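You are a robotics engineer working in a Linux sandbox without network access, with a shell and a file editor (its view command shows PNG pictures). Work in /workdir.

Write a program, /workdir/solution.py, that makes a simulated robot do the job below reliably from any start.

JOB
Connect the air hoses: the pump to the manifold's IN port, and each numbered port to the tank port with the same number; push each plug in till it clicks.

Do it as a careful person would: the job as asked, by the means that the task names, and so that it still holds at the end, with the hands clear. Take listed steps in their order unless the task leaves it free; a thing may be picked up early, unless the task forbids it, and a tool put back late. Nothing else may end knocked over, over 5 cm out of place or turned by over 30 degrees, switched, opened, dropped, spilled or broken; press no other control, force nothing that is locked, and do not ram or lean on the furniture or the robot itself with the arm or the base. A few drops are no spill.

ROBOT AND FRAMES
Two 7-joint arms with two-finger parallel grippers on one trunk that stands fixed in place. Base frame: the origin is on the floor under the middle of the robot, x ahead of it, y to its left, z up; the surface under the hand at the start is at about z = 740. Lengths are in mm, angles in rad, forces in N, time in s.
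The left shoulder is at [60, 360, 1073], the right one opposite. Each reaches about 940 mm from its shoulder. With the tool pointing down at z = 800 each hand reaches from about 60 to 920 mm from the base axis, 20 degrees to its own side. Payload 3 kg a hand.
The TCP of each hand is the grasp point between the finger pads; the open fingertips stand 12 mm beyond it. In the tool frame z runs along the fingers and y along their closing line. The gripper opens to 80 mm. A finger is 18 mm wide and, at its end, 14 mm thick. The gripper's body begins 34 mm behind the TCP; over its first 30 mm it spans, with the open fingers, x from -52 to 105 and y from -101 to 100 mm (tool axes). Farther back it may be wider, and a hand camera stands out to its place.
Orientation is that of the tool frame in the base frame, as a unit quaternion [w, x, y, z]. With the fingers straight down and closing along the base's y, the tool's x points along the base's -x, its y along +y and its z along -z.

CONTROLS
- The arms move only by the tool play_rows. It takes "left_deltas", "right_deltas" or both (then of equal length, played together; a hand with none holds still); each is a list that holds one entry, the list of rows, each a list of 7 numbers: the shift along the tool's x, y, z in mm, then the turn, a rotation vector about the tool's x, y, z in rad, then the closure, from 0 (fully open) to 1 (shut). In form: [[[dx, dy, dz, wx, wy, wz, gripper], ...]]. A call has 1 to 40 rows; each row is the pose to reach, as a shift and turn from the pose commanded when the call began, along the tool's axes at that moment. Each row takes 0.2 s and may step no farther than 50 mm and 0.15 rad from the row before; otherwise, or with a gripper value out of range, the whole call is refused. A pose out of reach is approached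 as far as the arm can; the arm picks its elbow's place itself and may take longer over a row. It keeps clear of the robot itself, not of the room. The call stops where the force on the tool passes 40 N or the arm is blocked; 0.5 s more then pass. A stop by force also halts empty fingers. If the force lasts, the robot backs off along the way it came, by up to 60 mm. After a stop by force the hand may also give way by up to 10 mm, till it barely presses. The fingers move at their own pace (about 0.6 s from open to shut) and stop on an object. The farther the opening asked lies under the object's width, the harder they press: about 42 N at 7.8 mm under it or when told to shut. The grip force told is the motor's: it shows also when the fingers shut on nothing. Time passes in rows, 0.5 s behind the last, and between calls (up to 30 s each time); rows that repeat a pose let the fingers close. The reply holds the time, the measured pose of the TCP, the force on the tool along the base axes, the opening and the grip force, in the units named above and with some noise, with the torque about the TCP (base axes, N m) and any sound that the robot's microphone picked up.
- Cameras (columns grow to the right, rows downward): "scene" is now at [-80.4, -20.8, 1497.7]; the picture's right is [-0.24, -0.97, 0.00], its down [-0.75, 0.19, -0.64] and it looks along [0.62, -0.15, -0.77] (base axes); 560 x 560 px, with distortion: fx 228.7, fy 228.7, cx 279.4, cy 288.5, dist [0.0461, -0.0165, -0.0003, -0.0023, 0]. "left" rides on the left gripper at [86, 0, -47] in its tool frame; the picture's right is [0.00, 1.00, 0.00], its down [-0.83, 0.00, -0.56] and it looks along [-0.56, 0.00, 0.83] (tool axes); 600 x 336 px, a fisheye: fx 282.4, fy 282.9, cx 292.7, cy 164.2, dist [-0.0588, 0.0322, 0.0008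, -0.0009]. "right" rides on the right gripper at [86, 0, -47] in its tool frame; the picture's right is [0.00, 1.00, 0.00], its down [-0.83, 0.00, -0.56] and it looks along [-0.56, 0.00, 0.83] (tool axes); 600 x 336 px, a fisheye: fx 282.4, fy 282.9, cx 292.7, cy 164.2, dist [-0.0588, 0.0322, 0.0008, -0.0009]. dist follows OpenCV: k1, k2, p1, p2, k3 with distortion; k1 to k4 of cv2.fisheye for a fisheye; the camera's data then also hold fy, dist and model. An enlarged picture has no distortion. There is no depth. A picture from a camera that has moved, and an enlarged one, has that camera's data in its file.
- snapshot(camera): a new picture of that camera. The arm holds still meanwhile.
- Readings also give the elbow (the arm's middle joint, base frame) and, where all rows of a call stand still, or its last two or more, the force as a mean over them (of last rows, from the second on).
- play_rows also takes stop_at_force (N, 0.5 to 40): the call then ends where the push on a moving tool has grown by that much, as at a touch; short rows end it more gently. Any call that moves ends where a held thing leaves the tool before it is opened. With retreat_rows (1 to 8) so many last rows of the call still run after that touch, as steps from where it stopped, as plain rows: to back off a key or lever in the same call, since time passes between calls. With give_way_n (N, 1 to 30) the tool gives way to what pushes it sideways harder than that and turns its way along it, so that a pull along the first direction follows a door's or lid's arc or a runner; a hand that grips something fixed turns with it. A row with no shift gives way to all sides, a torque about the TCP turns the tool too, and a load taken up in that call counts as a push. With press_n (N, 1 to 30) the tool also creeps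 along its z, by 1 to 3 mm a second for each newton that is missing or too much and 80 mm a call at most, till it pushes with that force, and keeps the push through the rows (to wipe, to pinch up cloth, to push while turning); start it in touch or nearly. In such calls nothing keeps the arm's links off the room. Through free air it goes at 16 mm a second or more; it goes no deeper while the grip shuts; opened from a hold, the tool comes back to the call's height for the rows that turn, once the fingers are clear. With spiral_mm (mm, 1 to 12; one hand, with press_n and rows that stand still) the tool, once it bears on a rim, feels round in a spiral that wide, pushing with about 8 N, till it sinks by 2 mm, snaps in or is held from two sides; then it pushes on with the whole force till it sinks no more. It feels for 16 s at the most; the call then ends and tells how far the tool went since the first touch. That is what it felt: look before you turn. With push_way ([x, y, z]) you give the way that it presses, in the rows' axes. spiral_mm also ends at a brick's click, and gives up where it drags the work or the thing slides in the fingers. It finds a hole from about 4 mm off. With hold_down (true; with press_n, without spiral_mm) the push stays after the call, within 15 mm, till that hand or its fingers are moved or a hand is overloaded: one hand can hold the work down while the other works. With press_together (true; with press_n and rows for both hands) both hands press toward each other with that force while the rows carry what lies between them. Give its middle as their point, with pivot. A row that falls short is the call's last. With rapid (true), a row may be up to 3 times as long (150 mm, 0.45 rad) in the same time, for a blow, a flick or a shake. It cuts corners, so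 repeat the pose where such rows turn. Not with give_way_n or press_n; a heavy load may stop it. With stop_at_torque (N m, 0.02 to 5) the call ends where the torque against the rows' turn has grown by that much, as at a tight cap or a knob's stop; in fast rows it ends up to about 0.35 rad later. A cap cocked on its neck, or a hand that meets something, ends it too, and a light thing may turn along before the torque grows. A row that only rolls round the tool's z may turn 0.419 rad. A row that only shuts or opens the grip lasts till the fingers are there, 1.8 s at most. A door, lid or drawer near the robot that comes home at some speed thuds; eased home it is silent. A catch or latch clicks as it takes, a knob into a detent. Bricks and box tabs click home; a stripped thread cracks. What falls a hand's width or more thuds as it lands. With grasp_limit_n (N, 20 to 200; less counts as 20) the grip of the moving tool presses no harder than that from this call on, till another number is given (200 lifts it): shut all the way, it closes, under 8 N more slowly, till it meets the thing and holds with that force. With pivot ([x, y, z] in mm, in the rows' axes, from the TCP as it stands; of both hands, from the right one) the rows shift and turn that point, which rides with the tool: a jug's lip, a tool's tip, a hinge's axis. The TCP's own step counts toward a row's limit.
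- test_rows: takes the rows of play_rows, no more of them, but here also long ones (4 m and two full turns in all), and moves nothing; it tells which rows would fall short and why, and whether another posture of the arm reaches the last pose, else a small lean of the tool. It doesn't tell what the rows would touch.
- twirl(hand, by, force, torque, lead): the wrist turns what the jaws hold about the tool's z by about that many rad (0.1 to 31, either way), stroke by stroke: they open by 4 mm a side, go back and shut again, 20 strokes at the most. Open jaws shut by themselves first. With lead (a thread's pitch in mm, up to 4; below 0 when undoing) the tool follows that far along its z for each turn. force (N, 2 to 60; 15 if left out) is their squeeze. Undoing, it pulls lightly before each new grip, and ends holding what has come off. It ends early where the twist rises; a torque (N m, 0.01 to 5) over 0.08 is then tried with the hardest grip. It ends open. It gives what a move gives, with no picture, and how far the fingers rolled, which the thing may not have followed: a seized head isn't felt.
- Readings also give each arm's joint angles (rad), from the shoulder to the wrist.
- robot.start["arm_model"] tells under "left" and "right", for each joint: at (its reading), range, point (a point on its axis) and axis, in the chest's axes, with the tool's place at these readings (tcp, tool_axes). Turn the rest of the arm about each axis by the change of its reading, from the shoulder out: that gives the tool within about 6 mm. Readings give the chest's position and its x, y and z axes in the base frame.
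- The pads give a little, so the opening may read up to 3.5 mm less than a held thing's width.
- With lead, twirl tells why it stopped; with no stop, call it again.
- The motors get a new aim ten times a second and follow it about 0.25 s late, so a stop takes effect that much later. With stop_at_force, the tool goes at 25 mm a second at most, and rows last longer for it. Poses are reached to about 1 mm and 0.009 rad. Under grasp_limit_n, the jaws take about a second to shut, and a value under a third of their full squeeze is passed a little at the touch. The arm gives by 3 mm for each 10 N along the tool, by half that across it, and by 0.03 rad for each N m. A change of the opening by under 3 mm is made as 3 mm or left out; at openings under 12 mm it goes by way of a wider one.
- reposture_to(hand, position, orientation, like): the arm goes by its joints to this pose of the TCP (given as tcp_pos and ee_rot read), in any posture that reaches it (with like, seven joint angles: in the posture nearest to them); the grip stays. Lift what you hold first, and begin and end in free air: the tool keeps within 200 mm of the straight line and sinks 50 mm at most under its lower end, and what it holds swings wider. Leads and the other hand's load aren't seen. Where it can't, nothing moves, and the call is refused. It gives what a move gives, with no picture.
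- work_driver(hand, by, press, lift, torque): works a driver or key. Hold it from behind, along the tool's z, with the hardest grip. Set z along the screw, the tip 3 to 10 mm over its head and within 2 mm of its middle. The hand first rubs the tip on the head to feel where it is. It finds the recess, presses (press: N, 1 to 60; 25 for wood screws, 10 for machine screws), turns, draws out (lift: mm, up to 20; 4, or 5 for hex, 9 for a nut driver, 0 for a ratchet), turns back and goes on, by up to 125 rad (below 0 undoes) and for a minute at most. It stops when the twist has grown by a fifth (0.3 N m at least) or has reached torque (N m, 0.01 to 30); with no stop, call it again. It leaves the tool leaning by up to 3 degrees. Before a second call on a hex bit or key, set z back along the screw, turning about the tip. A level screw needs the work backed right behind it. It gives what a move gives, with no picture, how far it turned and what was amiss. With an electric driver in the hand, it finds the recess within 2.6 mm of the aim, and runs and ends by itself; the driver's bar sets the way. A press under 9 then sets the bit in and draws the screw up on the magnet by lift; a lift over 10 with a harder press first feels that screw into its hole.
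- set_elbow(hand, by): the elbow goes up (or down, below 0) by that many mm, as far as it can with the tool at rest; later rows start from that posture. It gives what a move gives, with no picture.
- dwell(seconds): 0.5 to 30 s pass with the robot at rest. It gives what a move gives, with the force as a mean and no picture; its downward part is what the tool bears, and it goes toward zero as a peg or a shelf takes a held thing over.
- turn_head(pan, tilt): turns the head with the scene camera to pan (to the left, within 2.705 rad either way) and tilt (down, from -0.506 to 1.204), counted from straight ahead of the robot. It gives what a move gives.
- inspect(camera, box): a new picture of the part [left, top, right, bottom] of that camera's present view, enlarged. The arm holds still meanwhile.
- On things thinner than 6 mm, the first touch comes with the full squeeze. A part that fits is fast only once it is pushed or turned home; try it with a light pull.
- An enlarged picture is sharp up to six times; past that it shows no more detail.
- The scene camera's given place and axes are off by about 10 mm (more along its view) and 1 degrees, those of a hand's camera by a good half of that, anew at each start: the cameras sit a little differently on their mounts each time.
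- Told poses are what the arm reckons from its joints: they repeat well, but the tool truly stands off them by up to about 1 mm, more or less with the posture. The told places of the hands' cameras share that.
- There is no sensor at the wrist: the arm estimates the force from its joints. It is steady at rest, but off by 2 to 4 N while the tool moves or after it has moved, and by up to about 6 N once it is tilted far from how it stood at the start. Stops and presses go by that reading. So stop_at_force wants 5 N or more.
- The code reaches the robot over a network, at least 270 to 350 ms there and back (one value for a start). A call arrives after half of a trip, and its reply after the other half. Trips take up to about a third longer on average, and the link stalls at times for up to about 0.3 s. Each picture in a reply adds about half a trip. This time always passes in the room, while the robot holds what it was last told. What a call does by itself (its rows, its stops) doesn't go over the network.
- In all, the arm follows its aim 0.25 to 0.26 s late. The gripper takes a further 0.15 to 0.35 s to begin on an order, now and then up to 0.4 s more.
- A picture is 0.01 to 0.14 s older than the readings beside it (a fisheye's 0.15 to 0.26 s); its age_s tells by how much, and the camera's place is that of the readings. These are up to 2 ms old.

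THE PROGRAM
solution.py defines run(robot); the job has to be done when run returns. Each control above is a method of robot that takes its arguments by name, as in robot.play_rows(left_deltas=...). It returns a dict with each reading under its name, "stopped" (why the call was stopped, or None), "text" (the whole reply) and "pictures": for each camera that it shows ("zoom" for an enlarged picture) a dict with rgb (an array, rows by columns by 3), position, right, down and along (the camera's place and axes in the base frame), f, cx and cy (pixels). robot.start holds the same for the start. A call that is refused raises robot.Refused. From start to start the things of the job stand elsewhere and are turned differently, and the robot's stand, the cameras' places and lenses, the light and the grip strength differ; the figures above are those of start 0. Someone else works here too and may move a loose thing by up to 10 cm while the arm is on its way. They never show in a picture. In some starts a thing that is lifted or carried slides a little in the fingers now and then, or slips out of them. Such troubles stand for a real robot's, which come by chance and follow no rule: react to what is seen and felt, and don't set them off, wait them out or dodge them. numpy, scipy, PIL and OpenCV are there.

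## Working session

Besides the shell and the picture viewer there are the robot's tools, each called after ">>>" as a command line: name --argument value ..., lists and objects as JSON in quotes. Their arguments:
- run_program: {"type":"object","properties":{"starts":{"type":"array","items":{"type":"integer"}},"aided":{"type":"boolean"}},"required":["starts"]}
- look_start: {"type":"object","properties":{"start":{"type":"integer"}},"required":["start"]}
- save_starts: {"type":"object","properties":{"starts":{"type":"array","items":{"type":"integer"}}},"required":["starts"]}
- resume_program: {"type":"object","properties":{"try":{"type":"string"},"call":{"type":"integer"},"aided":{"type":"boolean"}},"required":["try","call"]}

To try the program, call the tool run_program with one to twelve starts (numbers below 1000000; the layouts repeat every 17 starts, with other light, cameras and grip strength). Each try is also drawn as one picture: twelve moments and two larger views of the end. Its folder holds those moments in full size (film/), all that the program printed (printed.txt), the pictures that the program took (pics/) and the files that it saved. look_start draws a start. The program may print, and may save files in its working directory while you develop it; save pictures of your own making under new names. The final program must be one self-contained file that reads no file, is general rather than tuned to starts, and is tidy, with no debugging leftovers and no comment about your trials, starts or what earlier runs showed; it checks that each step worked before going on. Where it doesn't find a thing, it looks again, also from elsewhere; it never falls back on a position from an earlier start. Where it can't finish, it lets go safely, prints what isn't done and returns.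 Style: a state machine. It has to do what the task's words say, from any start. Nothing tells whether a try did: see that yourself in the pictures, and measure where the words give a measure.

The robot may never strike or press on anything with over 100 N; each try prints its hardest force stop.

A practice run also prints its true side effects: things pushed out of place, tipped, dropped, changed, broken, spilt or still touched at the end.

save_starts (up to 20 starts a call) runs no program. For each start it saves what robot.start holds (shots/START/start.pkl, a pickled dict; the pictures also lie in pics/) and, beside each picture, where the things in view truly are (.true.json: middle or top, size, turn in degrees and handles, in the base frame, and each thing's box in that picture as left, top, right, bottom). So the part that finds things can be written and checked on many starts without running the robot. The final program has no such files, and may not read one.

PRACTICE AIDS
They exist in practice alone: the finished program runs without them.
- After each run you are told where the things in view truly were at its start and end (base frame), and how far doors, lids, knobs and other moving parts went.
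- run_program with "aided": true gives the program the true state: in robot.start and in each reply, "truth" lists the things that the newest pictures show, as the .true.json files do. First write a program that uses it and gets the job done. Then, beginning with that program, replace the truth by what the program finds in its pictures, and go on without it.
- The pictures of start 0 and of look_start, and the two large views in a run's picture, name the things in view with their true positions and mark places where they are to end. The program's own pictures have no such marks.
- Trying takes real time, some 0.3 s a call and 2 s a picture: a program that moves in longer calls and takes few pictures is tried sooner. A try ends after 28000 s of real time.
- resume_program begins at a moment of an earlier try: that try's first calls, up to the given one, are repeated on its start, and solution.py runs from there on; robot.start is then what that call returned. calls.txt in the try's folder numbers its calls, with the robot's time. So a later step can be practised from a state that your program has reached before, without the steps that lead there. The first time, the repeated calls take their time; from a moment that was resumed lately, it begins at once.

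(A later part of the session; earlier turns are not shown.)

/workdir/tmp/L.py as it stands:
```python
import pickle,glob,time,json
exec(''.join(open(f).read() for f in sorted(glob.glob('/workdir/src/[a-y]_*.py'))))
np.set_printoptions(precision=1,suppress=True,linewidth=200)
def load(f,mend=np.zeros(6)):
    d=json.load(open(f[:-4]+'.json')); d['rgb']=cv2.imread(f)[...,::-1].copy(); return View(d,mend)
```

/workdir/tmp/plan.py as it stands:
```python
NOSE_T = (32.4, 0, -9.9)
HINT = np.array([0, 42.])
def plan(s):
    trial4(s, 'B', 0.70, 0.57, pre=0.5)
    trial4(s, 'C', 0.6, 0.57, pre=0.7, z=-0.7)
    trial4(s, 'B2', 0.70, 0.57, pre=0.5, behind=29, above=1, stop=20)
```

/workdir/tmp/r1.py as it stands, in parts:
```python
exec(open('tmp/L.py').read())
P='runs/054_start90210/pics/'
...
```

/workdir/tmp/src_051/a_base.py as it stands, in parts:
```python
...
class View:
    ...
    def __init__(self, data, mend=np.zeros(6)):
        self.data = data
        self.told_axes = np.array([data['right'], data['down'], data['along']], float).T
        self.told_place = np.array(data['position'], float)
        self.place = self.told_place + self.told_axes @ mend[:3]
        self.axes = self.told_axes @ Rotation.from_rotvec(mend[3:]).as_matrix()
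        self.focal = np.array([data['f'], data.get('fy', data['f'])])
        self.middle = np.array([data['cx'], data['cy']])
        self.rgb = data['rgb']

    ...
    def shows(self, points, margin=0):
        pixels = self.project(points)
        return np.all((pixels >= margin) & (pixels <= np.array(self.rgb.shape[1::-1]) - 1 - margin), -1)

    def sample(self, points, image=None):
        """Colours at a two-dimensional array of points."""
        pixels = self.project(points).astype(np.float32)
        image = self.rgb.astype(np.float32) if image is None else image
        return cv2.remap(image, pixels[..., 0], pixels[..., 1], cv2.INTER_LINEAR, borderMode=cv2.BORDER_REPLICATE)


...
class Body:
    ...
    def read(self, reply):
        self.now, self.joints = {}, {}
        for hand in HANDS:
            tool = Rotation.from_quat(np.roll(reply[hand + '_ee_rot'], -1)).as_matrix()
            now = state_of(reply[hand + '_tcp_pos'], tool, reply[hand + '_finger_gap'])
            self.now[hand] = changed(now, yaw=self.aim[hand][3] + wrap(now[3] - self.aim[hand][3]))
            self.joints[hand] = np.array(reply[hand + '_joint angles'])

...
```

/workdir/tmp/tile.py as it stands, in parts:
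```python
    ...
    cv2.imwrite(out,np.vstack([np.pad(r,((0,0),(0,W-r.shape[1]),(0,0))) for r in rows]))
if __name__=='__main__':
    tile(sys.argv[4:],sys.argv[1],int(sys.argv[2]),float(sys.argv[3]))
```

View /workdir/tmp/v.png

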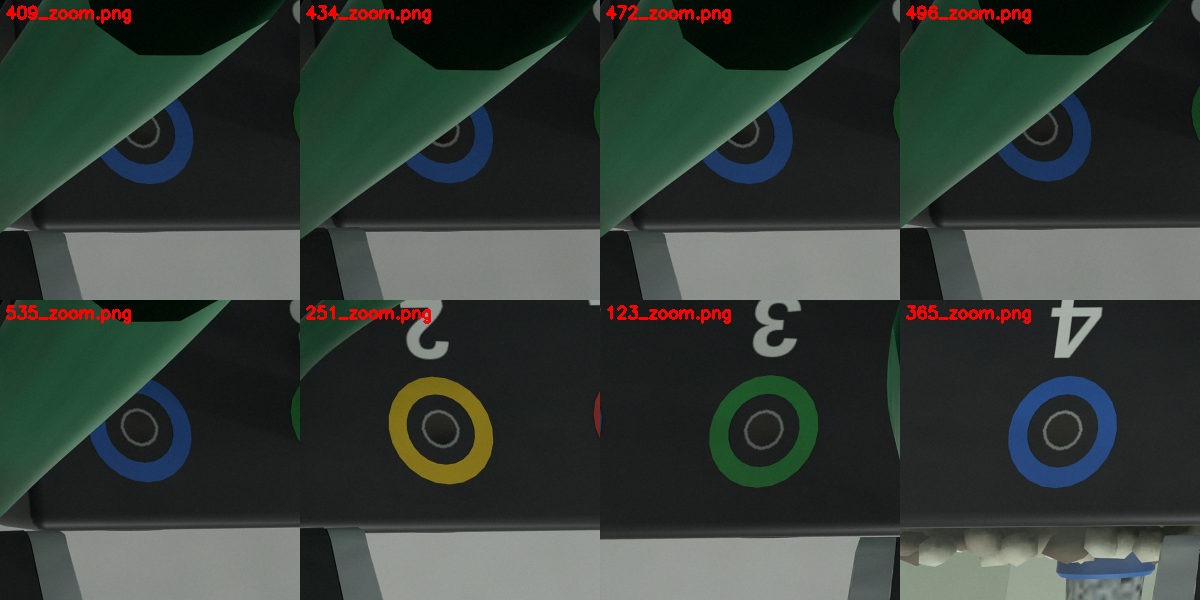

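```bash
cd /workdir && cat tmp/t50.py; cat tmp/faults.py; cat tmp/ex.sh; ls runs | grep 053; for s in 36 39 40 43 44 46; do echo == $s; ls runs/053_start$s | tr '\n' ' '; grep -n "!!\|FAULT\|drop\|DROP\|carry" runs/053_start$s/log.txt | cut -c1-130 | tail -14; done
```

```text
import sys, json, glob
import numpy as np
from PIL import Image
src=''.join(open(f).read() for f in sorted(glob.glob('src/[a-y]_*.py')))
exec(src)
def load(p):
    d=json.load(open(p+'.json')); d['rgb']=np.array(Image.open(p+'.png').convert('RGB')); return View(d)
ims=[]
for n in (385,402,419,431,449,466):
    views=[load('runs/047_start39/pics/%d_zoom'%(n+i)) for i in range(3)]
    top=TopView(views,(300,-650),(800,280),lambda p: 745+0*p[...,0])
    plugs=top.plugs(lambda s: s[0]<700)[:7]
    plugs=sorted(plugs,key=lambda p:-p.centre[0])
    ends=top.hose_ends()
    anchor=min([e for e in ends if e[0][0]>690],key=lambda e:e[0][1])
    print(n,plugs[0].centre.round(),anchor)
    goals=[plugs[0].tail,np.r_[anchor[0],0]]
    c1,j1=top.trace(plugs[0].tail,plugs[0].yaw+np.pi,goals)
    c2,j2=top.trace(goals[1],np.pi,goals)
    print(j1,4*len(c1),j2,4*len(c2))
    im=np.dstack([top.green*120]*3).astype(np.uint8)
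    for c,col in ((c1,(255,0,0)),(c2,(0,255,255))):
        for p in c:
            i,j=np.int32(p-top.low); im[max(i-0,0):i+1,j:j+2]=col
    ims.append(im[::-1,::-1][20:290])
Image.fromarray(np.vstack(ims)).save('tmp/m.png')
MOST_TROUBLES = 25
class Faulty(Dbg):
    fired = ()
    def due(self, n):
        done = sum(p.clicked for l in self.links for p in l)
        if done in n and done not in self.fired:
            self.fired += (done,); self.say('   FAULT', done); return True
    def drop(self):
        a = self.body.aim['right']; self.body.play({'right': [changed(a, gap=70)] * 3}); self.body.play({'right': [changed(a, 30 * UP, gap=70), changed(a, 30 * UP, gap=0)]})
        raise Trouble('injected drop')
    def travel(self, goals, **o):
        super().travel(goals, **o)
        if self.nose is not None and self.holds('right') and self.due(DROP_BEFORE): self.drop()
    def measure_hold(self):
        if self.due(DROP_STAND): self.drop()
        return super().measure_hold()
    def twist_to(self, depth, tilt):
        super().twist_to(depth, tilt)
        if depth > 8 and self.due(LOSE):
            a = self.body.aim['right']; self.body.play({'right': [changed(a, gap=26)] * 2 + [changed(a, 30 * UP, gap=26), changed(a, 30 * UP, gap=0)]})
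            raise Trouble('injected loss')
def run(robot):
    Faulty(robot).run()
cd /workdir; (cat src/[a-z]_*.py; cat tmp/x8.py; cat tmp/plan.py) > solution.py; python3 -c "import ast;ast.parse(open('solution.py').read())"
053_start36
053_start39
053_start40
053_start43
053_start44
053_start46
== 36
calls.txt film film.png log.txt pics printed.txt solution.py 137:!! Trouble('the next plug is not in sight') [ 650.2 -201.  1048.8    0.    -0.     0.    26.1] [-0.5  1.5  1.1] [ 0.3  0.2 -0.
140:!! Trouble('the next plug is not in sight') [ 502.7   81.2 1069.5   -0.    -0.3   -0.    26.1] [-1.2  1.1 -0.6] [0.5 0.4 0.2 1
143:!! Trouble('the next plug is not in sight') [ 650.1 -201.8 1050.3   -0.    -0.     0.    26.1] [-1.7  0.1  0. ] [ 0.2  0.2  0.
146:!! Trouble('the next plug is not in sight') [ 502.8   81.4 1069.4   -0.    -0.3   -0.    26.1] [-1.6 -0.1  1.2] [0.5 0.4 0.2 1
149:!! Trouble('the next plug is not in sight') [ 650.2 -201.1 1050.3   -0.    -0.    -0.    26.1] [-1.1  1.1  0.4] [ 0.2  0.2  0.
152:!! Trouble('the next plug is not in sight') [ 502.6   81.  1069.4   -0.    -0.3   -0.    26.1] [-1.4  1.1 -0.2] [0.5 0.4 0.3 1
155:!! Trouble('the next plug is not in sight') [ 649.7 -201.9 1049.8    0.     0.    -0.    26.1] [-0.8  0.2 -0.1] [ 0.2  0.2  0.
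158:!! Trouble('the next plug is not in sight') [ 502.4   80.7 1069.1   -0.    -0.3   -0.    26.1] [-1.3  1.6  1.4] [0.5 0.4 0.3 1
161:!! Trouble('the next plug is not in sight') [ 650.1 -202.  1050.     0.     0.     0.    26.1] [-0.6  1.8  0.6] [ 0.1  0.2  0.
164:!! Trouble('the next plug is not in sight') [ 502.6   80.7 1069.3   -0.    -0.3    0.    26.1] [-0.9 -0.1  0.5] [0.4 0.4 0.4 1
167:!! Trouble('the next plug is not in sight') [ 650.2 -202.1 1050.2    0.    -0.     0.    26.1] [-0.4  0.7 -1.3] [ 0.1  0.2  0.
170:!! Trouble('the next plug is not in sight') [ 502.4   80.6 1069.    -0.    -0.3    0.    26.1] [-1.1  0.8 -0.2] [0.4 0.4 0.4 1
173:!! Trouble('the next plug is not in sight') [ 650.2 -202.5 1049.8    0.    -0.     0.    26.1] [-0.2  1.4 -0.4] [ 0.1  0.2  0.
176:!! Trouble('the next plug is not in sight') [ 502.6   80.4 1069.5   -0.    -0.3   -0.    26.1] [-1.9  1.1  0.2] [0.4 0.4 0.4 1
== 39
calls.txt film film.png log.txt pics printed.txt solution.py 268:!! Trouble('neither the plug nor its hose can be gripped') [ 650.1 -200.2 1050.    -0.     0.    -0.    25.9] [ 0.5 -1.3 -2.2]
274:!! Trouble('neither the plug nor its hose can be gripped') [ 650.1 -200.2 1050.    -0.     0.    -0.    25.9] [ 0.5 -1.3 -2.2]
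280:!! Trouble('neither the plug nor its hose can be gripped') [ 650.1 -200.2 1050.    -0.     0.    -0.    25.9] [ 0.5 -1.3 -2.2]
286:!! Trouble('neither the plug nor its hose can be gripped') [ 650.1 -200.2 1050.    -0.     0.    -0.    25.9] [ 0.5 -1.3 -2.2]
292:!! Trouble('neither the plug nor its hose can be gripped') [ 650.1 -200.2 1050.    -0.     0.    -0.    25.9] [ 0.5 -1.3 -2.2]
298:!! Trouble('neither the plug nor its hose can be gripped') [ 650.1 -200.2 1050.    -0.     0.    -0.    25.9] [ 0.5 -1.3 -2.2]
304:!! Trouble('neither the plug nor its hose can be gripped') [ 650.1 -200.2 1050.    -0.     0.    -0.    25.9] [ 0.5 -1.3 -2.2]
310:!! Trouble('neither the plug nor its hose can be gripped') [ 650.1 -200.2 1050.    -0.     0.    -0.    25.9] [ 0.5 -1.3 -2.2]
316:!! Trouble('neither the plug nor its hose can be gripped') [ 650.1 -200.2 1050.    -0.     0.    -0.    25.9] [ 0.5 -1.3 -2.2]
322:!! Trouble('neither the plug nor its hose can be gripped') [ 650.1 -200.2 1050.    -0.     0.    -0.    25.9] [ 0.5 -1.3 -2.2]
328:!! Trouble('neither the plug nor its hose can be gripped') [ 650.1 -200.2 1050.    -0.     0.    -0.    25.9] [ 0.5 -1.3 -2.2]
334:!! Trouble('neither the plug nor its hose can be gripped') [ 650.1 -200.2 1050.    -0.     0.    -0.    25.9] [ 0.5 -1.3 -2.2]
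340:!! Trouble('neither the plug nor its hose can be gripped') [ 650.1 -200.2 1050.    -0.     0.    -0.    25.9] [ 0.5 -1.3 -2.2]
346:!! Trouble('neither the plug nor its hose can be gripped') [ 650.1 -200.2 1050.    -0.     0.    -0.    25.9] [ 0.5 -1.3 -2.2]
== 40
calls.txt film film.png log.txt pics printed.txt solution.py 256:!! Trouble('the next plug is not in sight') [ 650.4 -200.4 1050.3    0.    -0.    -0.    25.7] [ 0.3 -1.  -0.9] [ 0.   0.2  0.
259:!! Trouble('the next plug is not in sight') [ 511.4   74.9 1070.4   -0.    -0.3    0.    25.7] [-0.4 -2.1 -0.4] [0.3 0.4 0.5 1
262:!! Trouble('the next plug is not in sight') [ 650.2 -200.3 1050.5    0.    -0.    -0.    25.7] [-0.2  0.1 -0.7] [ 0.   0.2  0.
265:!! Trouble('the next plug is not in sight') [ 511.2   74.8 1070.6   -0.    -0.3    0.    25.7] [ 0.8 -2.6 -0.4] [0.3 0.4 0.5 1
268:!! Trouble('the next plug is not in sight') [ 650.2 -200.7 1050.2    0.     0.     0.    25.7] [ 1.8 -1.4 -1.2] [-0.   0.2  0.
271:!! Trouble('the next plug is not in sight') [ 511.6   75.1 1070.8   -0.    -0.3   -0.    25.7] [ 1.2 -1.7  0.4] [ 0.3  0.4  0.
274:!! Trouble('the next plug is not in sight') [ 649.5 -200.3 1050.7    0.     0.     0.    25.7] [-0.4 -0.3 -0.2] [-0.1  0.2  0.
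277:!! Trouble('the next plug is not in sight') [ 511.4   75.1 1070.9   -0.    -0.3   -0.    25.7] [0.7 0.7 0.4] [ 0.2  0.4  0.6  
281:!! Trouble('the next plug is not in sight') [ 650.1 -200.4 1050.4   -0.     0.     0.    25.7] [ 0.  -2.  -0.5] [ 0.2  0.2  0.
284:!! Trouble('the next plug is not in sight') [ 511.8   75.3 1069.9   -0.    -0.3   -0.    25.7] [ 0.5 -0.1  1. ] [0.5 0.4 0.3 1
287:!! Trouble('the next plug is not in sight') [ 650.  -200.3 1050.7   -0.     0.    -0.    25.7] [ 0.5 -0.3 -0.5] [ 0.2  0.2  0.
290:!! Trouble('the next plug is not in sight') [ 511.7   75.2 1070.3   -0.    -0.3    0.    25.7] [ 0.2 -3.8  0. ] [0.5 0.4 0.3 1
293:!! Trouble('the next plug is not in sight') [ 649.7 -200.4 1050.2    0.    -0.     0.    25.7] [ 0.6 -0.5 -0.6] [ 0.2  0.2  0.
296:!! Trouble('the next plug is not in sight') [ 512.1   75.2 1070.5   -0.    -0.3    0.    25.7] [ 0.2 -3.9 -0.8] [0.5 0.4 0.3 1
== 43
calls.txt film film.png log.txt pics printed.txt solution.py 275:!! Trouble('neither the plug nor its hose can be gripped') [ 649.7 -200.2 1049.7    0.    -0.     0.    25.5] [ 0.1  0.1 -3. ]
281:!! Trouble('neither the plug nor its hose can be gripped') [ 649.7 -200.2 1049.7    0.    -0.     0.    25.5] [ 0.1  0.1 -3. ]
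287:   carry 6.0 {'right': (121, -31, 28)} {'right': (199, -4, 126)}
292:!! Trouble('neither the plug nor its hose can be gripped') [ 650.4 -200.4 1050.6    0.     0.     0.    25.8] [ 0.7  1.6 -2.4]
298:!! Trouble('neither the plug nor its hose can be gripped') [ 650.4 -200.4 1050.6    0.     0.     0.    25.8] [ 0.7  1.6 -2.4]
304:!! Trouble('neither the plug nor its hose can be gripped') [ 650.4 -200.4 1050.6    0.     0.     0.    25.8] [ 0.7  1.6 -2.4]
310:!! Trouble('neither the plug nor its hose can be gripped') [ 650.4 -200.4 1050.6    0.     0.     0.    25.8] [ 0.7  1.6 -2.4]
316:!! Trouble('neither the plug nor its hose can be gripped') [ 650.4 -200.4 1050.6    0.     0.     0.    25.8] [ 0.7  1.6 -2.4]
322:!! Trouble('neither the plug nor its hose can be gripped') [ 650.4 -200.4 1050.6    0.     0.     0.    25.8] [ 0.7  1.6 -2.4]
328:!! Trouble('neither the plug nor its hose can be gripped') [ 650.4 -200.4 1050.6    0.     0.     0.    25.8] [ 0.7  1.6 -2.4]
334:!! Trouble('neither the plug nor its hose can be gripped') [ 650.4 -200.4 1050.6    0.     0.     0.    25.8] [ 0.7  1.6 -2.4]
340:!! Trouble('neither the plug nor its hose can be gripped') [ 650.4 -200.4 1050.6    0.     0.     0.    25.8] [ 0.7  1.6 -2.4]
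346:!! Trouble('neither the plug nor its hose can be gripped') [ 650.4 -200.4 1050.6    0.     0.     0.    25.8] [ 0.7  1.6 -2.4]
352:!! Trouble('neither the plug nor its hose can be gripped') [ 650.4 -200.4 1050.6    0.     0.     0.    25.8] [ 0.7  1.6 -2.4]
== 44
calls.txt film film.png log.txt pics printed.txt solution.py 400:   carry 6.0 {'right': (205, 54, 90)} {'right': (189, 57, 125)}
405:   carry 6.0 {'right': (235, 118, 80)} {'right': (237, 122, 125)}
410:   carry 6.0 {'right': (239, 71, 90)} {'right': (208, 68, 125)}
411:!! Trouble("stopped in row 5 (right hand): the force on the tool changed by as much as was asked; the commanded pose now lies 
417:   carry 6.0 {'right': (239, 55, 88)} {'right': (199, 55, 125)}
423:   carry 6.0 {'right': (233, 38, 85)} {'right': (199, 57, 125)}
425:!! Trouble('stopped in row 1 (right hand): the force on the tool passed its limit at 40 N (the readings are from after the sto
431:   carry 6.0 {'right': (231, 54, 88)} {'right': (199, 70, 125)}
436:   carry 6.0 {'right': (236, 28, 90)} {'right': (180, 44, 125)}
437:!! Trouble('the right hand has lost its hold') [ 550.5 -309.5  757.8    1.6   -0.    -0.     0. ] [ 5.  -0.4  8.4] [-0.2  0.5 
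443:   carry 6.0 {'right': (230, 76, 91)} {'right': (208, 83, 125)}
444:!! Trouble("stopped in row 5 (right hand): the force on the tool changed by as much as was asked; the commanded pose now lies 
450:   carry 6.0 {'right': (230, 13, 99)} {'right': (171, 31, 125)}
451:!! Trouble("stopped in row 5 (right hand): the force on the tool changed by as much as was asked; the commanded pose now lies 
== 46
calls.txt film film.png log.txt pics printed.txt solution.py 256:!! Trouble("stopped in row 5 (right hand): the force on the tool changed by as much as was asked; the commanded pose now lies 
262:   carry 6.0 {'right': (249, -119, 46)} {'right': (142, -111, 126)}
264:!! Trouble('the next plug is not in sight') [ 650.6 -199.9 1049.7    0.    -0.    -0.    25.9] [-0.2 -0.2  0.6] [ 0.2  0.2  0.
267:!! Trouble('the next plug is not in sight') [ 450.3   80.1 1069.6    0.    -0.3   -0.    25.9] [0.3 0.2 0.3] [0.5 0.3 0.3 1.7 
270:!! Trouble('the next plug is not in sight') [ 649.9 -199.9 1049.5    0.    -0.     0.    25.9] [ 1.6 -0.3 -0.1] [ 0.2  0.2  0.
273:!! Trouble('the next plug is not in sight') [ 450.3   80.3 1068.7   -0.    -0.3    0.    25.9] [ 1.2 -0.3  0.4] [0.4 0.3 0.4 1
276:!! Trouble('the next plug is not in sight') [ 650.2 -200.6 1050.1    0.    -0.     0.    25.9] [ 1.5  0.6 -0.1] [ 0.1  0.2  0.
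279:!! Trouble('the next plug is not in sight') [ 450.    80.3 1068.6   -0.    -0.3   -0.    25.9] [ 2.4 -0.8  0.1] [0.4 0.3 0.4 1
282:!! Trouble('the next plug is not in sight') [ 649.9 -200.4 1049.7   -0.    -0.    -0.    25.9] [ 2.5 -0.2 -0.3] [ 0.1  0.2  0.
285:!! Trouble('the next plug is not in sight') [ 450.1   79.9 1068.8   -0.    -0.3   -0.    25.9] [ 0.3 -0.3  0.4] [0.4 0.3 0.5 1
288:!! Trouble('the next plug is not in sight') [ 650.2 -200.1 1050.     0.    -0.    -0.    25.9] [ 1.8 -0.7  0.1] [ 0.1  0.2  0.
291:!! Trouble('the next plug is not in sight') [ 450.1   80.4 1068.8    0.    -0.3    0.    25.9] [ 1.  -0.9  1. ] [0.3 0.3 0.5 1
294:!! Trouble('the next plug is not in sight') [ 649.9 -200.8 1049.7    0.    -0.     0.    25.9] [ 0.8  0.  -0.5] [ 0.   0.2  0.
297:!! Trouble('the next plug is not in sight') [ 450.3   80.  1069.2    0.    -0.3    0.    25.9] [-0.3  0.   0.9] [0.3 0.3 0.6 1
```

```bash
cd /workdir && cat > tmp/t60.py <<'E'
exec(open('tmp/L.py').read())
import sys,re
def first_stuck(run):
    lines=open(run+'/log.txt').read().splitlines()
    last=None
    for i,l in enumerate(lines):
        if l.startswith('>> survey'): last=int(l.split()[2])
        if l.startswith('!!') and ('not in sight' in l or 'neither' in l): return last
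def scene_triplets(run):
    fs=sorted(glob.glob(run+'/pics/*_zoom.json'),key=lambda f:int(f.split('/')[-1].split('_')[0]))
    out=[(int(f.split('/')[-1].split('_')[0]),f) for f in fs if json.load(open(f))['position'][2]>1400]
    return [out[i:i+3] for i in range(0,len(out)-2,3)]
def ortho(views):
    x,y=np.meshgrid(np.arange(800,330,-1.),np.arange(260,-600,-1.),indexing='ij')
    grid=np.stack([x,y,0*x+748],-1)
    im=np.zeros(grid.shape,np.float32)
    for v in views:
        m=v.shows(grid); im[m]=v.sample(grid)[m]
    return np.clip(im*1.5,0,255).astype(np.uint8)
if __name__=='__main__':
    ims=[]
    for s in (36,39,40,43,44,46):
        run=f'runs/053_start{s}'
        n=first_stuck(run); tr=scene_triplets(run)
        t=min(tr,key=lambda t:abs(t[0][0]-(n or 9999)-3))
        print(s,n,t[0][0])
        im=ortho([load(f[:-5]+'.png') for _,f in t]); cv2.putText(im,f'{s} {t[0][0]}',(5,25),0,1,(255,0,0),2); ims.append(im[:380])
    cv2.imwrite('tmp/m.png',np.vstack([np.hstack(ims[i:i+2]) for i in (0,2,4)])[...,::-1])
E
python3 tmp/t60.py; for s in 36 39 40 43 44 46; do echo == $s; grep -A7 "FAULT [37]" runs/053_start$s/log.txt | cut -c1-120 | grep -v recover; done
```

```text
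36 275 286
39 582 576
40 596 613
43 583 605
44 None 1266
46 269 280
== 36
   FAULT 3
!! Trouble('injected drop') [ 732.9 -278.   847.3   -0.     0.6   -0.     0. ] [ 0.4  0.3 -0.5] [ 0.3  0.6 -0.2  2.1  0.
>> survey 264 532.5
hoses 7 [[(277, -268, -91), (274, 270, 89)], [(331, -268, -90), (329, 270, 90)], [(386, -268, -90), (384, 270, 90)]] mat
>> pick 268 535.1
>> free_plug 268 535.1
   carry 6.0 {'right': (84, -58, 13)} {'right': (129, -34, 109)}
== 39
   FAULT 3
!! Trouble('injected drop') [ 681.9 -275.6  848.3   -0.     0.6   -0.     0. ] [ 0.3 -0.3 -1.9] [ 0.4  0.5 -0.3  2.3 -0.
>> survey 276 561.5
hoses 7 [[(277, -268, -91), (276, 270, 89)], [(332, -268, -91), (332, 269, 88)], [(386, -268, -92), (386, 270, 89)]] mat
>> pick 280 564.2
>> free_plug 280 564.2
   carry 6.0 {'right': (88, -57, 7)} {'right': (129, -34, 109)}
--
   FAULT 7
!! Trouble('injected drop') [ 683.9 -362.7  847.6   -0.     0.6    0.     0. ] [-0.8  0.6 -1.4] [ 0.   0.5 -0.   2.3 -0.
>> survey 520 1051.8
hoses 3 [[(386, -268, -92), (386, 270, 89)]] mate (48, -61, 4)
>> pick 524 1054.5
>> free_plug 535 1072.8
   carry 6.0 {'right': (237, -115, 34)} {'right': (152, -98, 124)}
== 40
   FAULT 3
!! Trouble('injected drop') [ 743.4 -284.8  847.6   -0.     0.6   -0.     0. ] [ 0.6 -0.2 -2.7] [ 0.3  0.6 -0.2  2.  -0.
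>> survey 263 531.1
hoses 7 [[(276, -268, -90), (275, 269, 89)], [(331, -269, -90), (330, 269, 90)], [(386, -267, -91), (386, 270, 90)]] mat
>> pick 267 533.8
>> free_plug 267 533.8
   carry 6.0 {'right': (80, -58, 8)} {'right': (129, -34, 110)}
--
   FAULT 7
!! Trouble('injected drop') [ 746.  -371.9  848.    -0.     0.6    0.     0. ] [-1.5  1.5 -1. ] [-0.   0.6  0.   2.   0.
>> survey 578 1123.3
hoses 3 [[(386, -267, -91), (386, 270, 90)]] mate (47, -53, 7)
>> pick 582 1126.2
>> free_plug 587 1133.3
   carry 6.0 {'right': (236, -112, 33)} {'right': (152, -98, 125)}
== 43
   FAULT 3
!! Trouble('injected drop') [ 742.6 -284.8  848.4    0.     0.6    0.     0. ] [-1.6  0.2 -2.6] [ 0.2  0.6 -0.1  2.  -0.
>> survey 295 570.5
hoses 7 [[(277, -268, -90), (277, 269, 90)], [(332, -267, -90), (332, 270, 90)], [(387, -267, -90), (386, 269, 90)]] mat
>> pick 299 573.1
>> free_plug 299 573.1
   carry 6.0 {'right': (82, -55, 6)} {'right': (129, -35, 110)}
--
   FAULT 7
!! Trouble('injected drop') [ 744.3 -372.8  848.     0.     0.6   -0.     0. ] [-0.1 -0.4 -1.8] [-0.   0.6  0.   2.1  0.
>> survey 570 1090.9
hoses 3 [[(387, -267, -90), (386, 269, 90)]] mate (44, -57, 4)
>> pick 574 1093.8
>> free_plug 574 1093.8
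   carry 6.0 {'right': (235, -108, 33)} {'right': (152, -99, 126)}
== 44
   FAULT 3
!! Trouble('injected drop') [ 741.7 -388.4  847.    -0.     0.6   -0.     0. ] [-1.1  0.9  1.9] [-0.1  0.6  0.1  2.1  0.
>> survey 272 558.3
hoses 7 [[(278, -268, -91), (278, 269, 89)], [(332, -268, -90), (331, 269, 90)], [(389, -267, -91), (388, 269, 89)]] mat
>> pick 276 561.2
>> free_plug 276 561.2
   carry 6.0 {'right': (86, -58, 4)} {'right': (129, -34, 110)}
--
   FAULT 7
!! Trouble('injected drop') [ 743.7 -476.6  847.8   -0.     0.6   -0.     0. ] [-0.6  1.6 -0.2] [-0.4  0.7  0.2  2.   0.
>> survey 576 1152.3
hoses 3 [[(389, -267, -90), (388, 269, 89)]] mate (47, -57, 3)
>> pick 580 1155.3
>> free_plug 590 1172.9
   carry 6.0 {'right': (239, -107, 34)} {'right': (152, -99, 125)}
== 46
   FAULT 3
!! Trouble('injected drop') [ 680.  -278.5  848.3   -0.     0.6   -0.     0. ] [ 1.5  0.7 -0.6] [ 0.4  0.5 -0.2  2.3 -0.
>> survey 259 533.6
hoses 7 [[(279, -268, -90), (279, 269, 90)], [(333, -268, -90), (334, 269, 89)], [(388, -268, -90), (388, 269, 90)]] mat
>> pick 263 536.2
>> free_plug 263 536.2
   carry 6.0 {'right': (72, -56, 7)} {'right': (135, -19, 110)}
--
   FAULT 7
!! Trouble('injected drop') [ 686.9 -365.8  847.9   -0.     0.6    0.     0. ] [ 2.1 -0.1  0.3] [-0.   0.5  0.   2.3  0.
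>> survey 603 1179.6
hoses 3 [[(388, -268, -90), (388, 269, 90)]] mate (43, -66, 1)
>> pick 607 1182.3
>> free_plug 607 1182.3
   carry 6.0 {'right': (236, -110, 32)} {'right': (152, -99, 126)}
```

View /workdir/tmp/m.png

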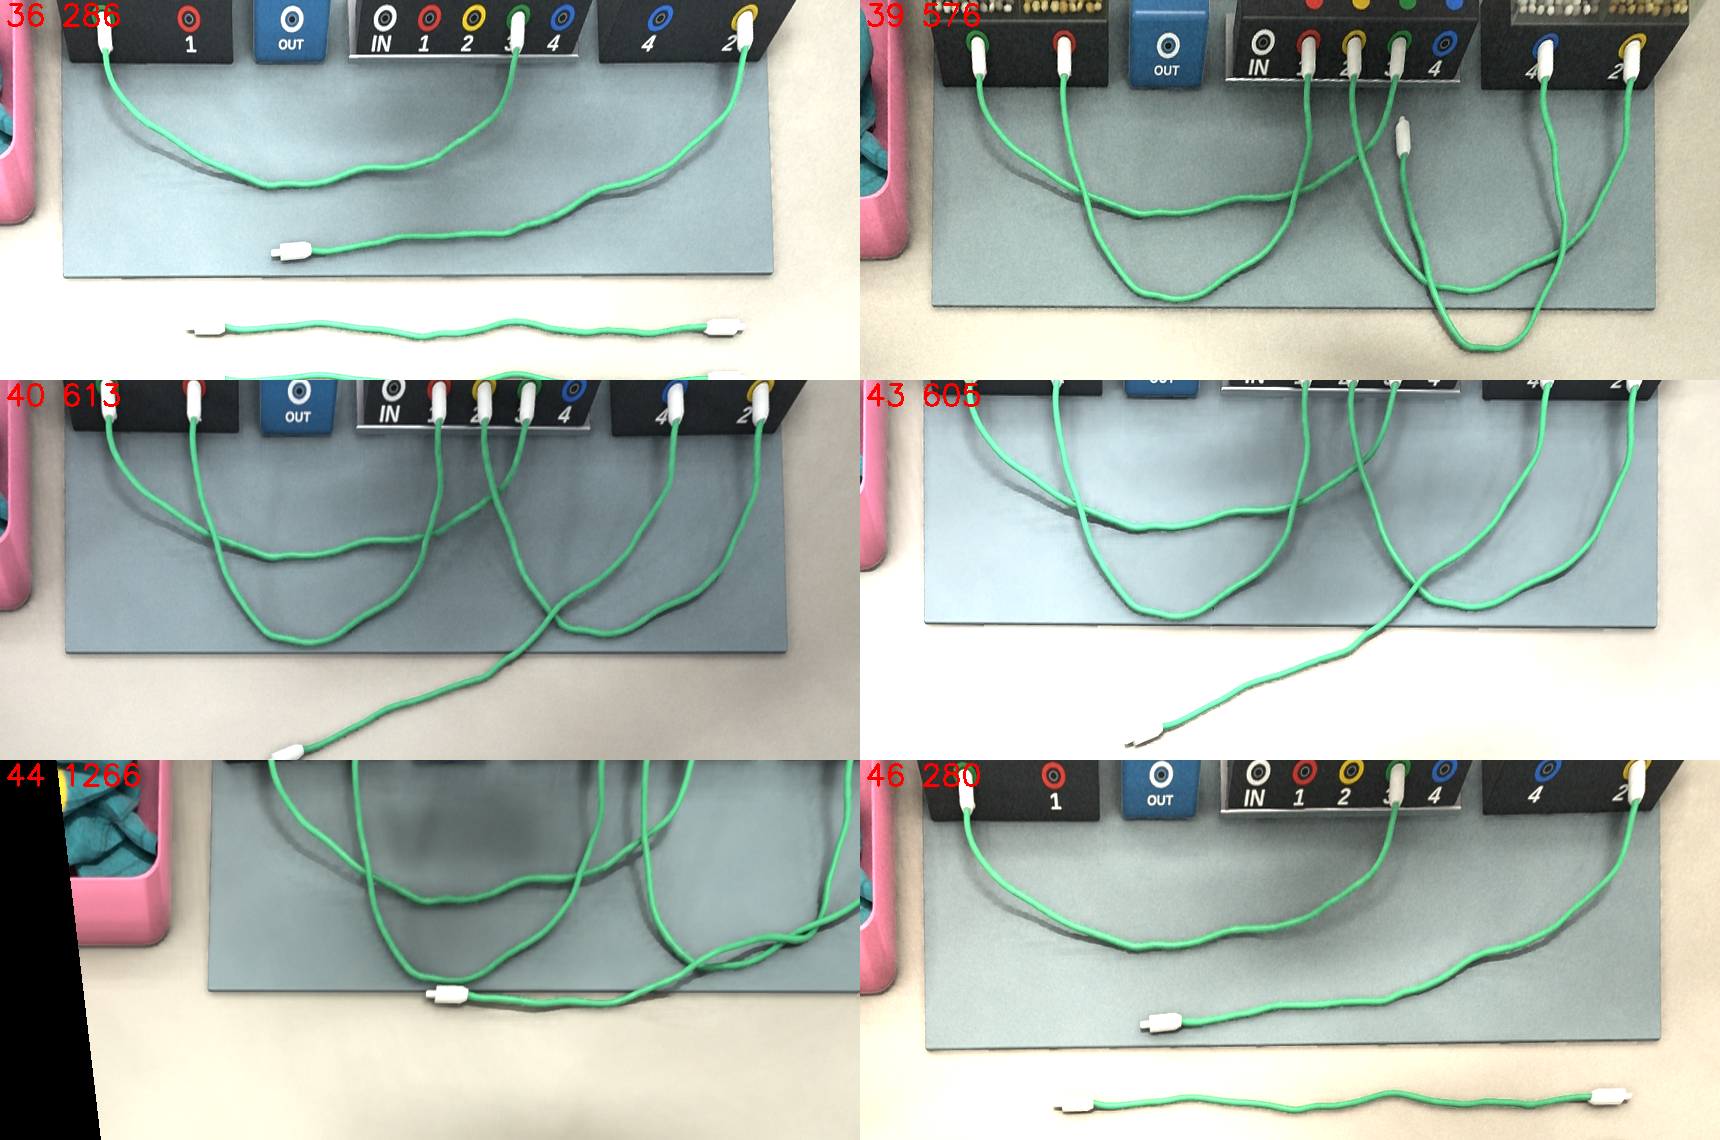

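```bash
cd /workdir && cat > tmp/t61.py <<'E'
exec(open('tmp/t60.py').read().split("if __name__")[0])
def after_faults(run):
    lines=open(run+'/log.txt').read().splitlines(); k=0; out=[]
    for l in lines:
        if l.startswith('>> survey'): k+=1
        if 'FAULT' in l: out.append((int(l.split()[1]),k+1))
    return dict(out)
if __name__=='__main__':
    rows=[]
    for arg in sys.argv[2:]:
        s,f,*ks=arg.split(':'); run=f'runs/{sys.argv[1]}_start{s}'
        tr=scene_triplets(run); k=after_faults(run)[int(f)]
        ims=[]
        for j in map(int,ks or (0,1,2)):
            t=tr[min(k+j,len(tr)-1)]
            im=ortho([load(f[:-5]+'.png') for _,f in t])[:440,100:800].copy(); cv2.putText(im,f'{s} F{f}+{j}',(5,420),0,1,(255,0,0),2); ims.append(cv2.resize(im,None,fx=.75,fy=.75,interpolation=cv2.INTER_AREA))
        rows.append(np.hstack(ims))
    cv2.imwrite('tmp/m.png',np.vstack(rows)[...,::-1])
E
python3 tmp/t61.py 053 36:3 46:3 40:7 43:7
```

```text
(no output)
```

View /workdir/tmp/m.png

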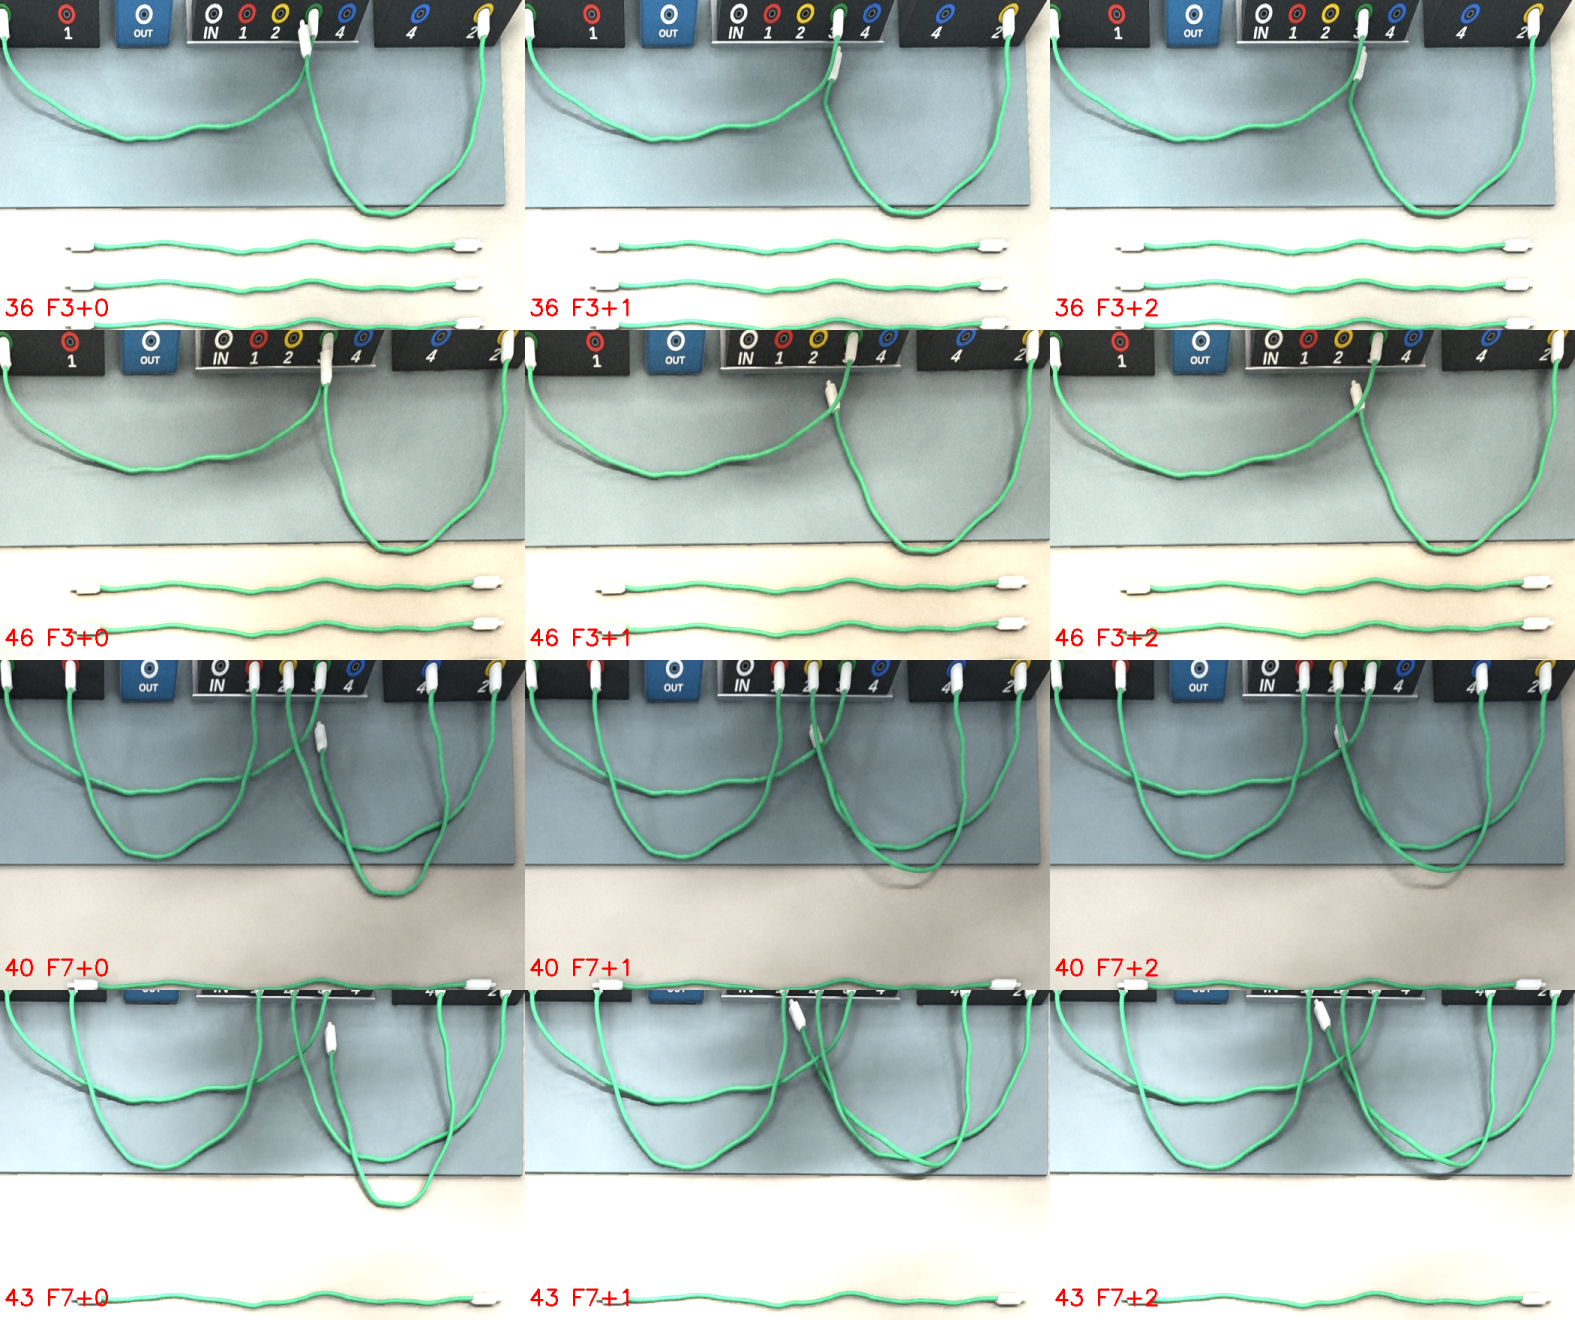

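```bash
cd /workdir && for s in 36 39 40 43 44 46; do echo == $s; grep -A12 "FAULT 3" runs/053_start$s/log.txt | cut -c1-150 | sed -n 8,11p; grep -A12 "FAULT 7" runs/053_start$s/log.txt | cut -c1-190 | sed -n 8,11p; done; python3 tmp/t61.py 053 39:3 40:3 44:3 44:7
```

```text
== 36
   carry 6.0 {'right': (84, -58, 13)} {'right': (129, -34, 109)}
!! Trouble('the right hand has lost its hold') [ 691.4 -279.8  762.3    0.2    0.     0.     0. ] [-3.1  9.   7.6] [ 0.2  0.7 -0.1  1.8  0.1  0.6 -0.2
>> recover 274 545.6
>> survey 275 548.7
== 39
   carry 6.0 {'right': (88, -57, 7)} {'right': (129, -34, 109)}
>> survey 289 583.5
hoses 7 [[(277, -268, -91), (276, 270, 89)], [(331, -269, -92), (332, 269, 88)], [(386, -268, -92), (386, 270, 89)]] mate (130, 48, 58)
>> pick 293 588.1
   carry 6.0 {'right': (237, -115, 34)} {'right': (152, -98, 124)}
!! Trouble("stopped in row 5 (right hand): the force on the tool changed by as much as was asked; the commanded pose now lies on the row's line, as far along as the tool got") [ 485.9 -337.4
>> recover 540 1079.3
>> survey 541 1081.9
== 40
   carry 6.0 {'right': (80, -58, 8)} {'right': (129, -34, 110)}
>> survey 276 554.0
hoses 7 [[(276, -268, -90), (276, 269, 88)], [(331, -269, -90), (330, 269, 90)], [(386, -267, -92), (386, 270, 90)]] mate (85, 19, 46)
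>> pick 280 558.6
   carry 6.0 {'right': (236, -112, 33)} {'right': (152, -98, 125)}
>> survey 596 1150.5
!! Trouble('the next plug is not in sight') [ 650.3 -200.  1050.6    0.     0.     0.    25.7] [ 1.2 -1.8  1.2] [ 0.1  0.2  0.2  1.9 -0.   1.1  0.3]
>> recover 600 1155.5
== 43
   carry 6.0 {'right': (82, -55, 6)} {'right': (129, -35, 110)}
>> survey 308 592.1
hoses 7 [[(277, -268, -90), (277, 269, 90)], [(332, -267, -90), (332, 270, 90)], [(387, -267, -90), (386, 269, 90)]] mate (95, 22, 48)
>> pick 312 596.8
   carry 6.0 {'right': (235, -108, 33)} {'right': (152, -99, 126)}
>> survey 583 1112.8
hoses 3 [[(387, -267, -90), (386, 269, 90)]] mate (13, 20, 26)
>> pick 587 1118.0
== 44
   carry 6.0 {'right': (86, -58, 4)} {'right': (129, -34, 110)}
!! Trouble("stopped in row 5 (right hand): the force on the tool changed by as much as was asked; the commanded pose now lies on the row's line, as fa
>> recover 281 570.7
>> survey 282 573.4
   carry 6.0 {'right': (239, -107, 34)} {'right': (152, -99, 125)}
!! Trouble("stopped in row 5 (right hand): the force on the tool changed by as much as was asked; the commanded pose now lies on the row's line, as far along as the tool got") [ 544.9 -445.3
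>> recover 595 1179.3
>> survey 596 1182.0
== 46
   carry 6.0 {'right': (72, -56, 7)} {'right': (135, -19, 110)}
!! Trouble("stopped in row 5 (right hand): the force on the tool changed by as much as was asked; the commanded pose now lies on the row's line, as fa
>> recover 268 545.4
>> survey 269 548.2
   carry 6.0 {'right': (236, -110, 32)} {'right': (152, -99, 126)}
!! Trouble("stopped in row 5 (right hand): the force on the tool changed by as much as was asked; the commanded pose now lies on the row's line, as far along as the tool got") [ 489.8 -338.7
>> recover 612 1191.9
>> survey 613 1194.5
```

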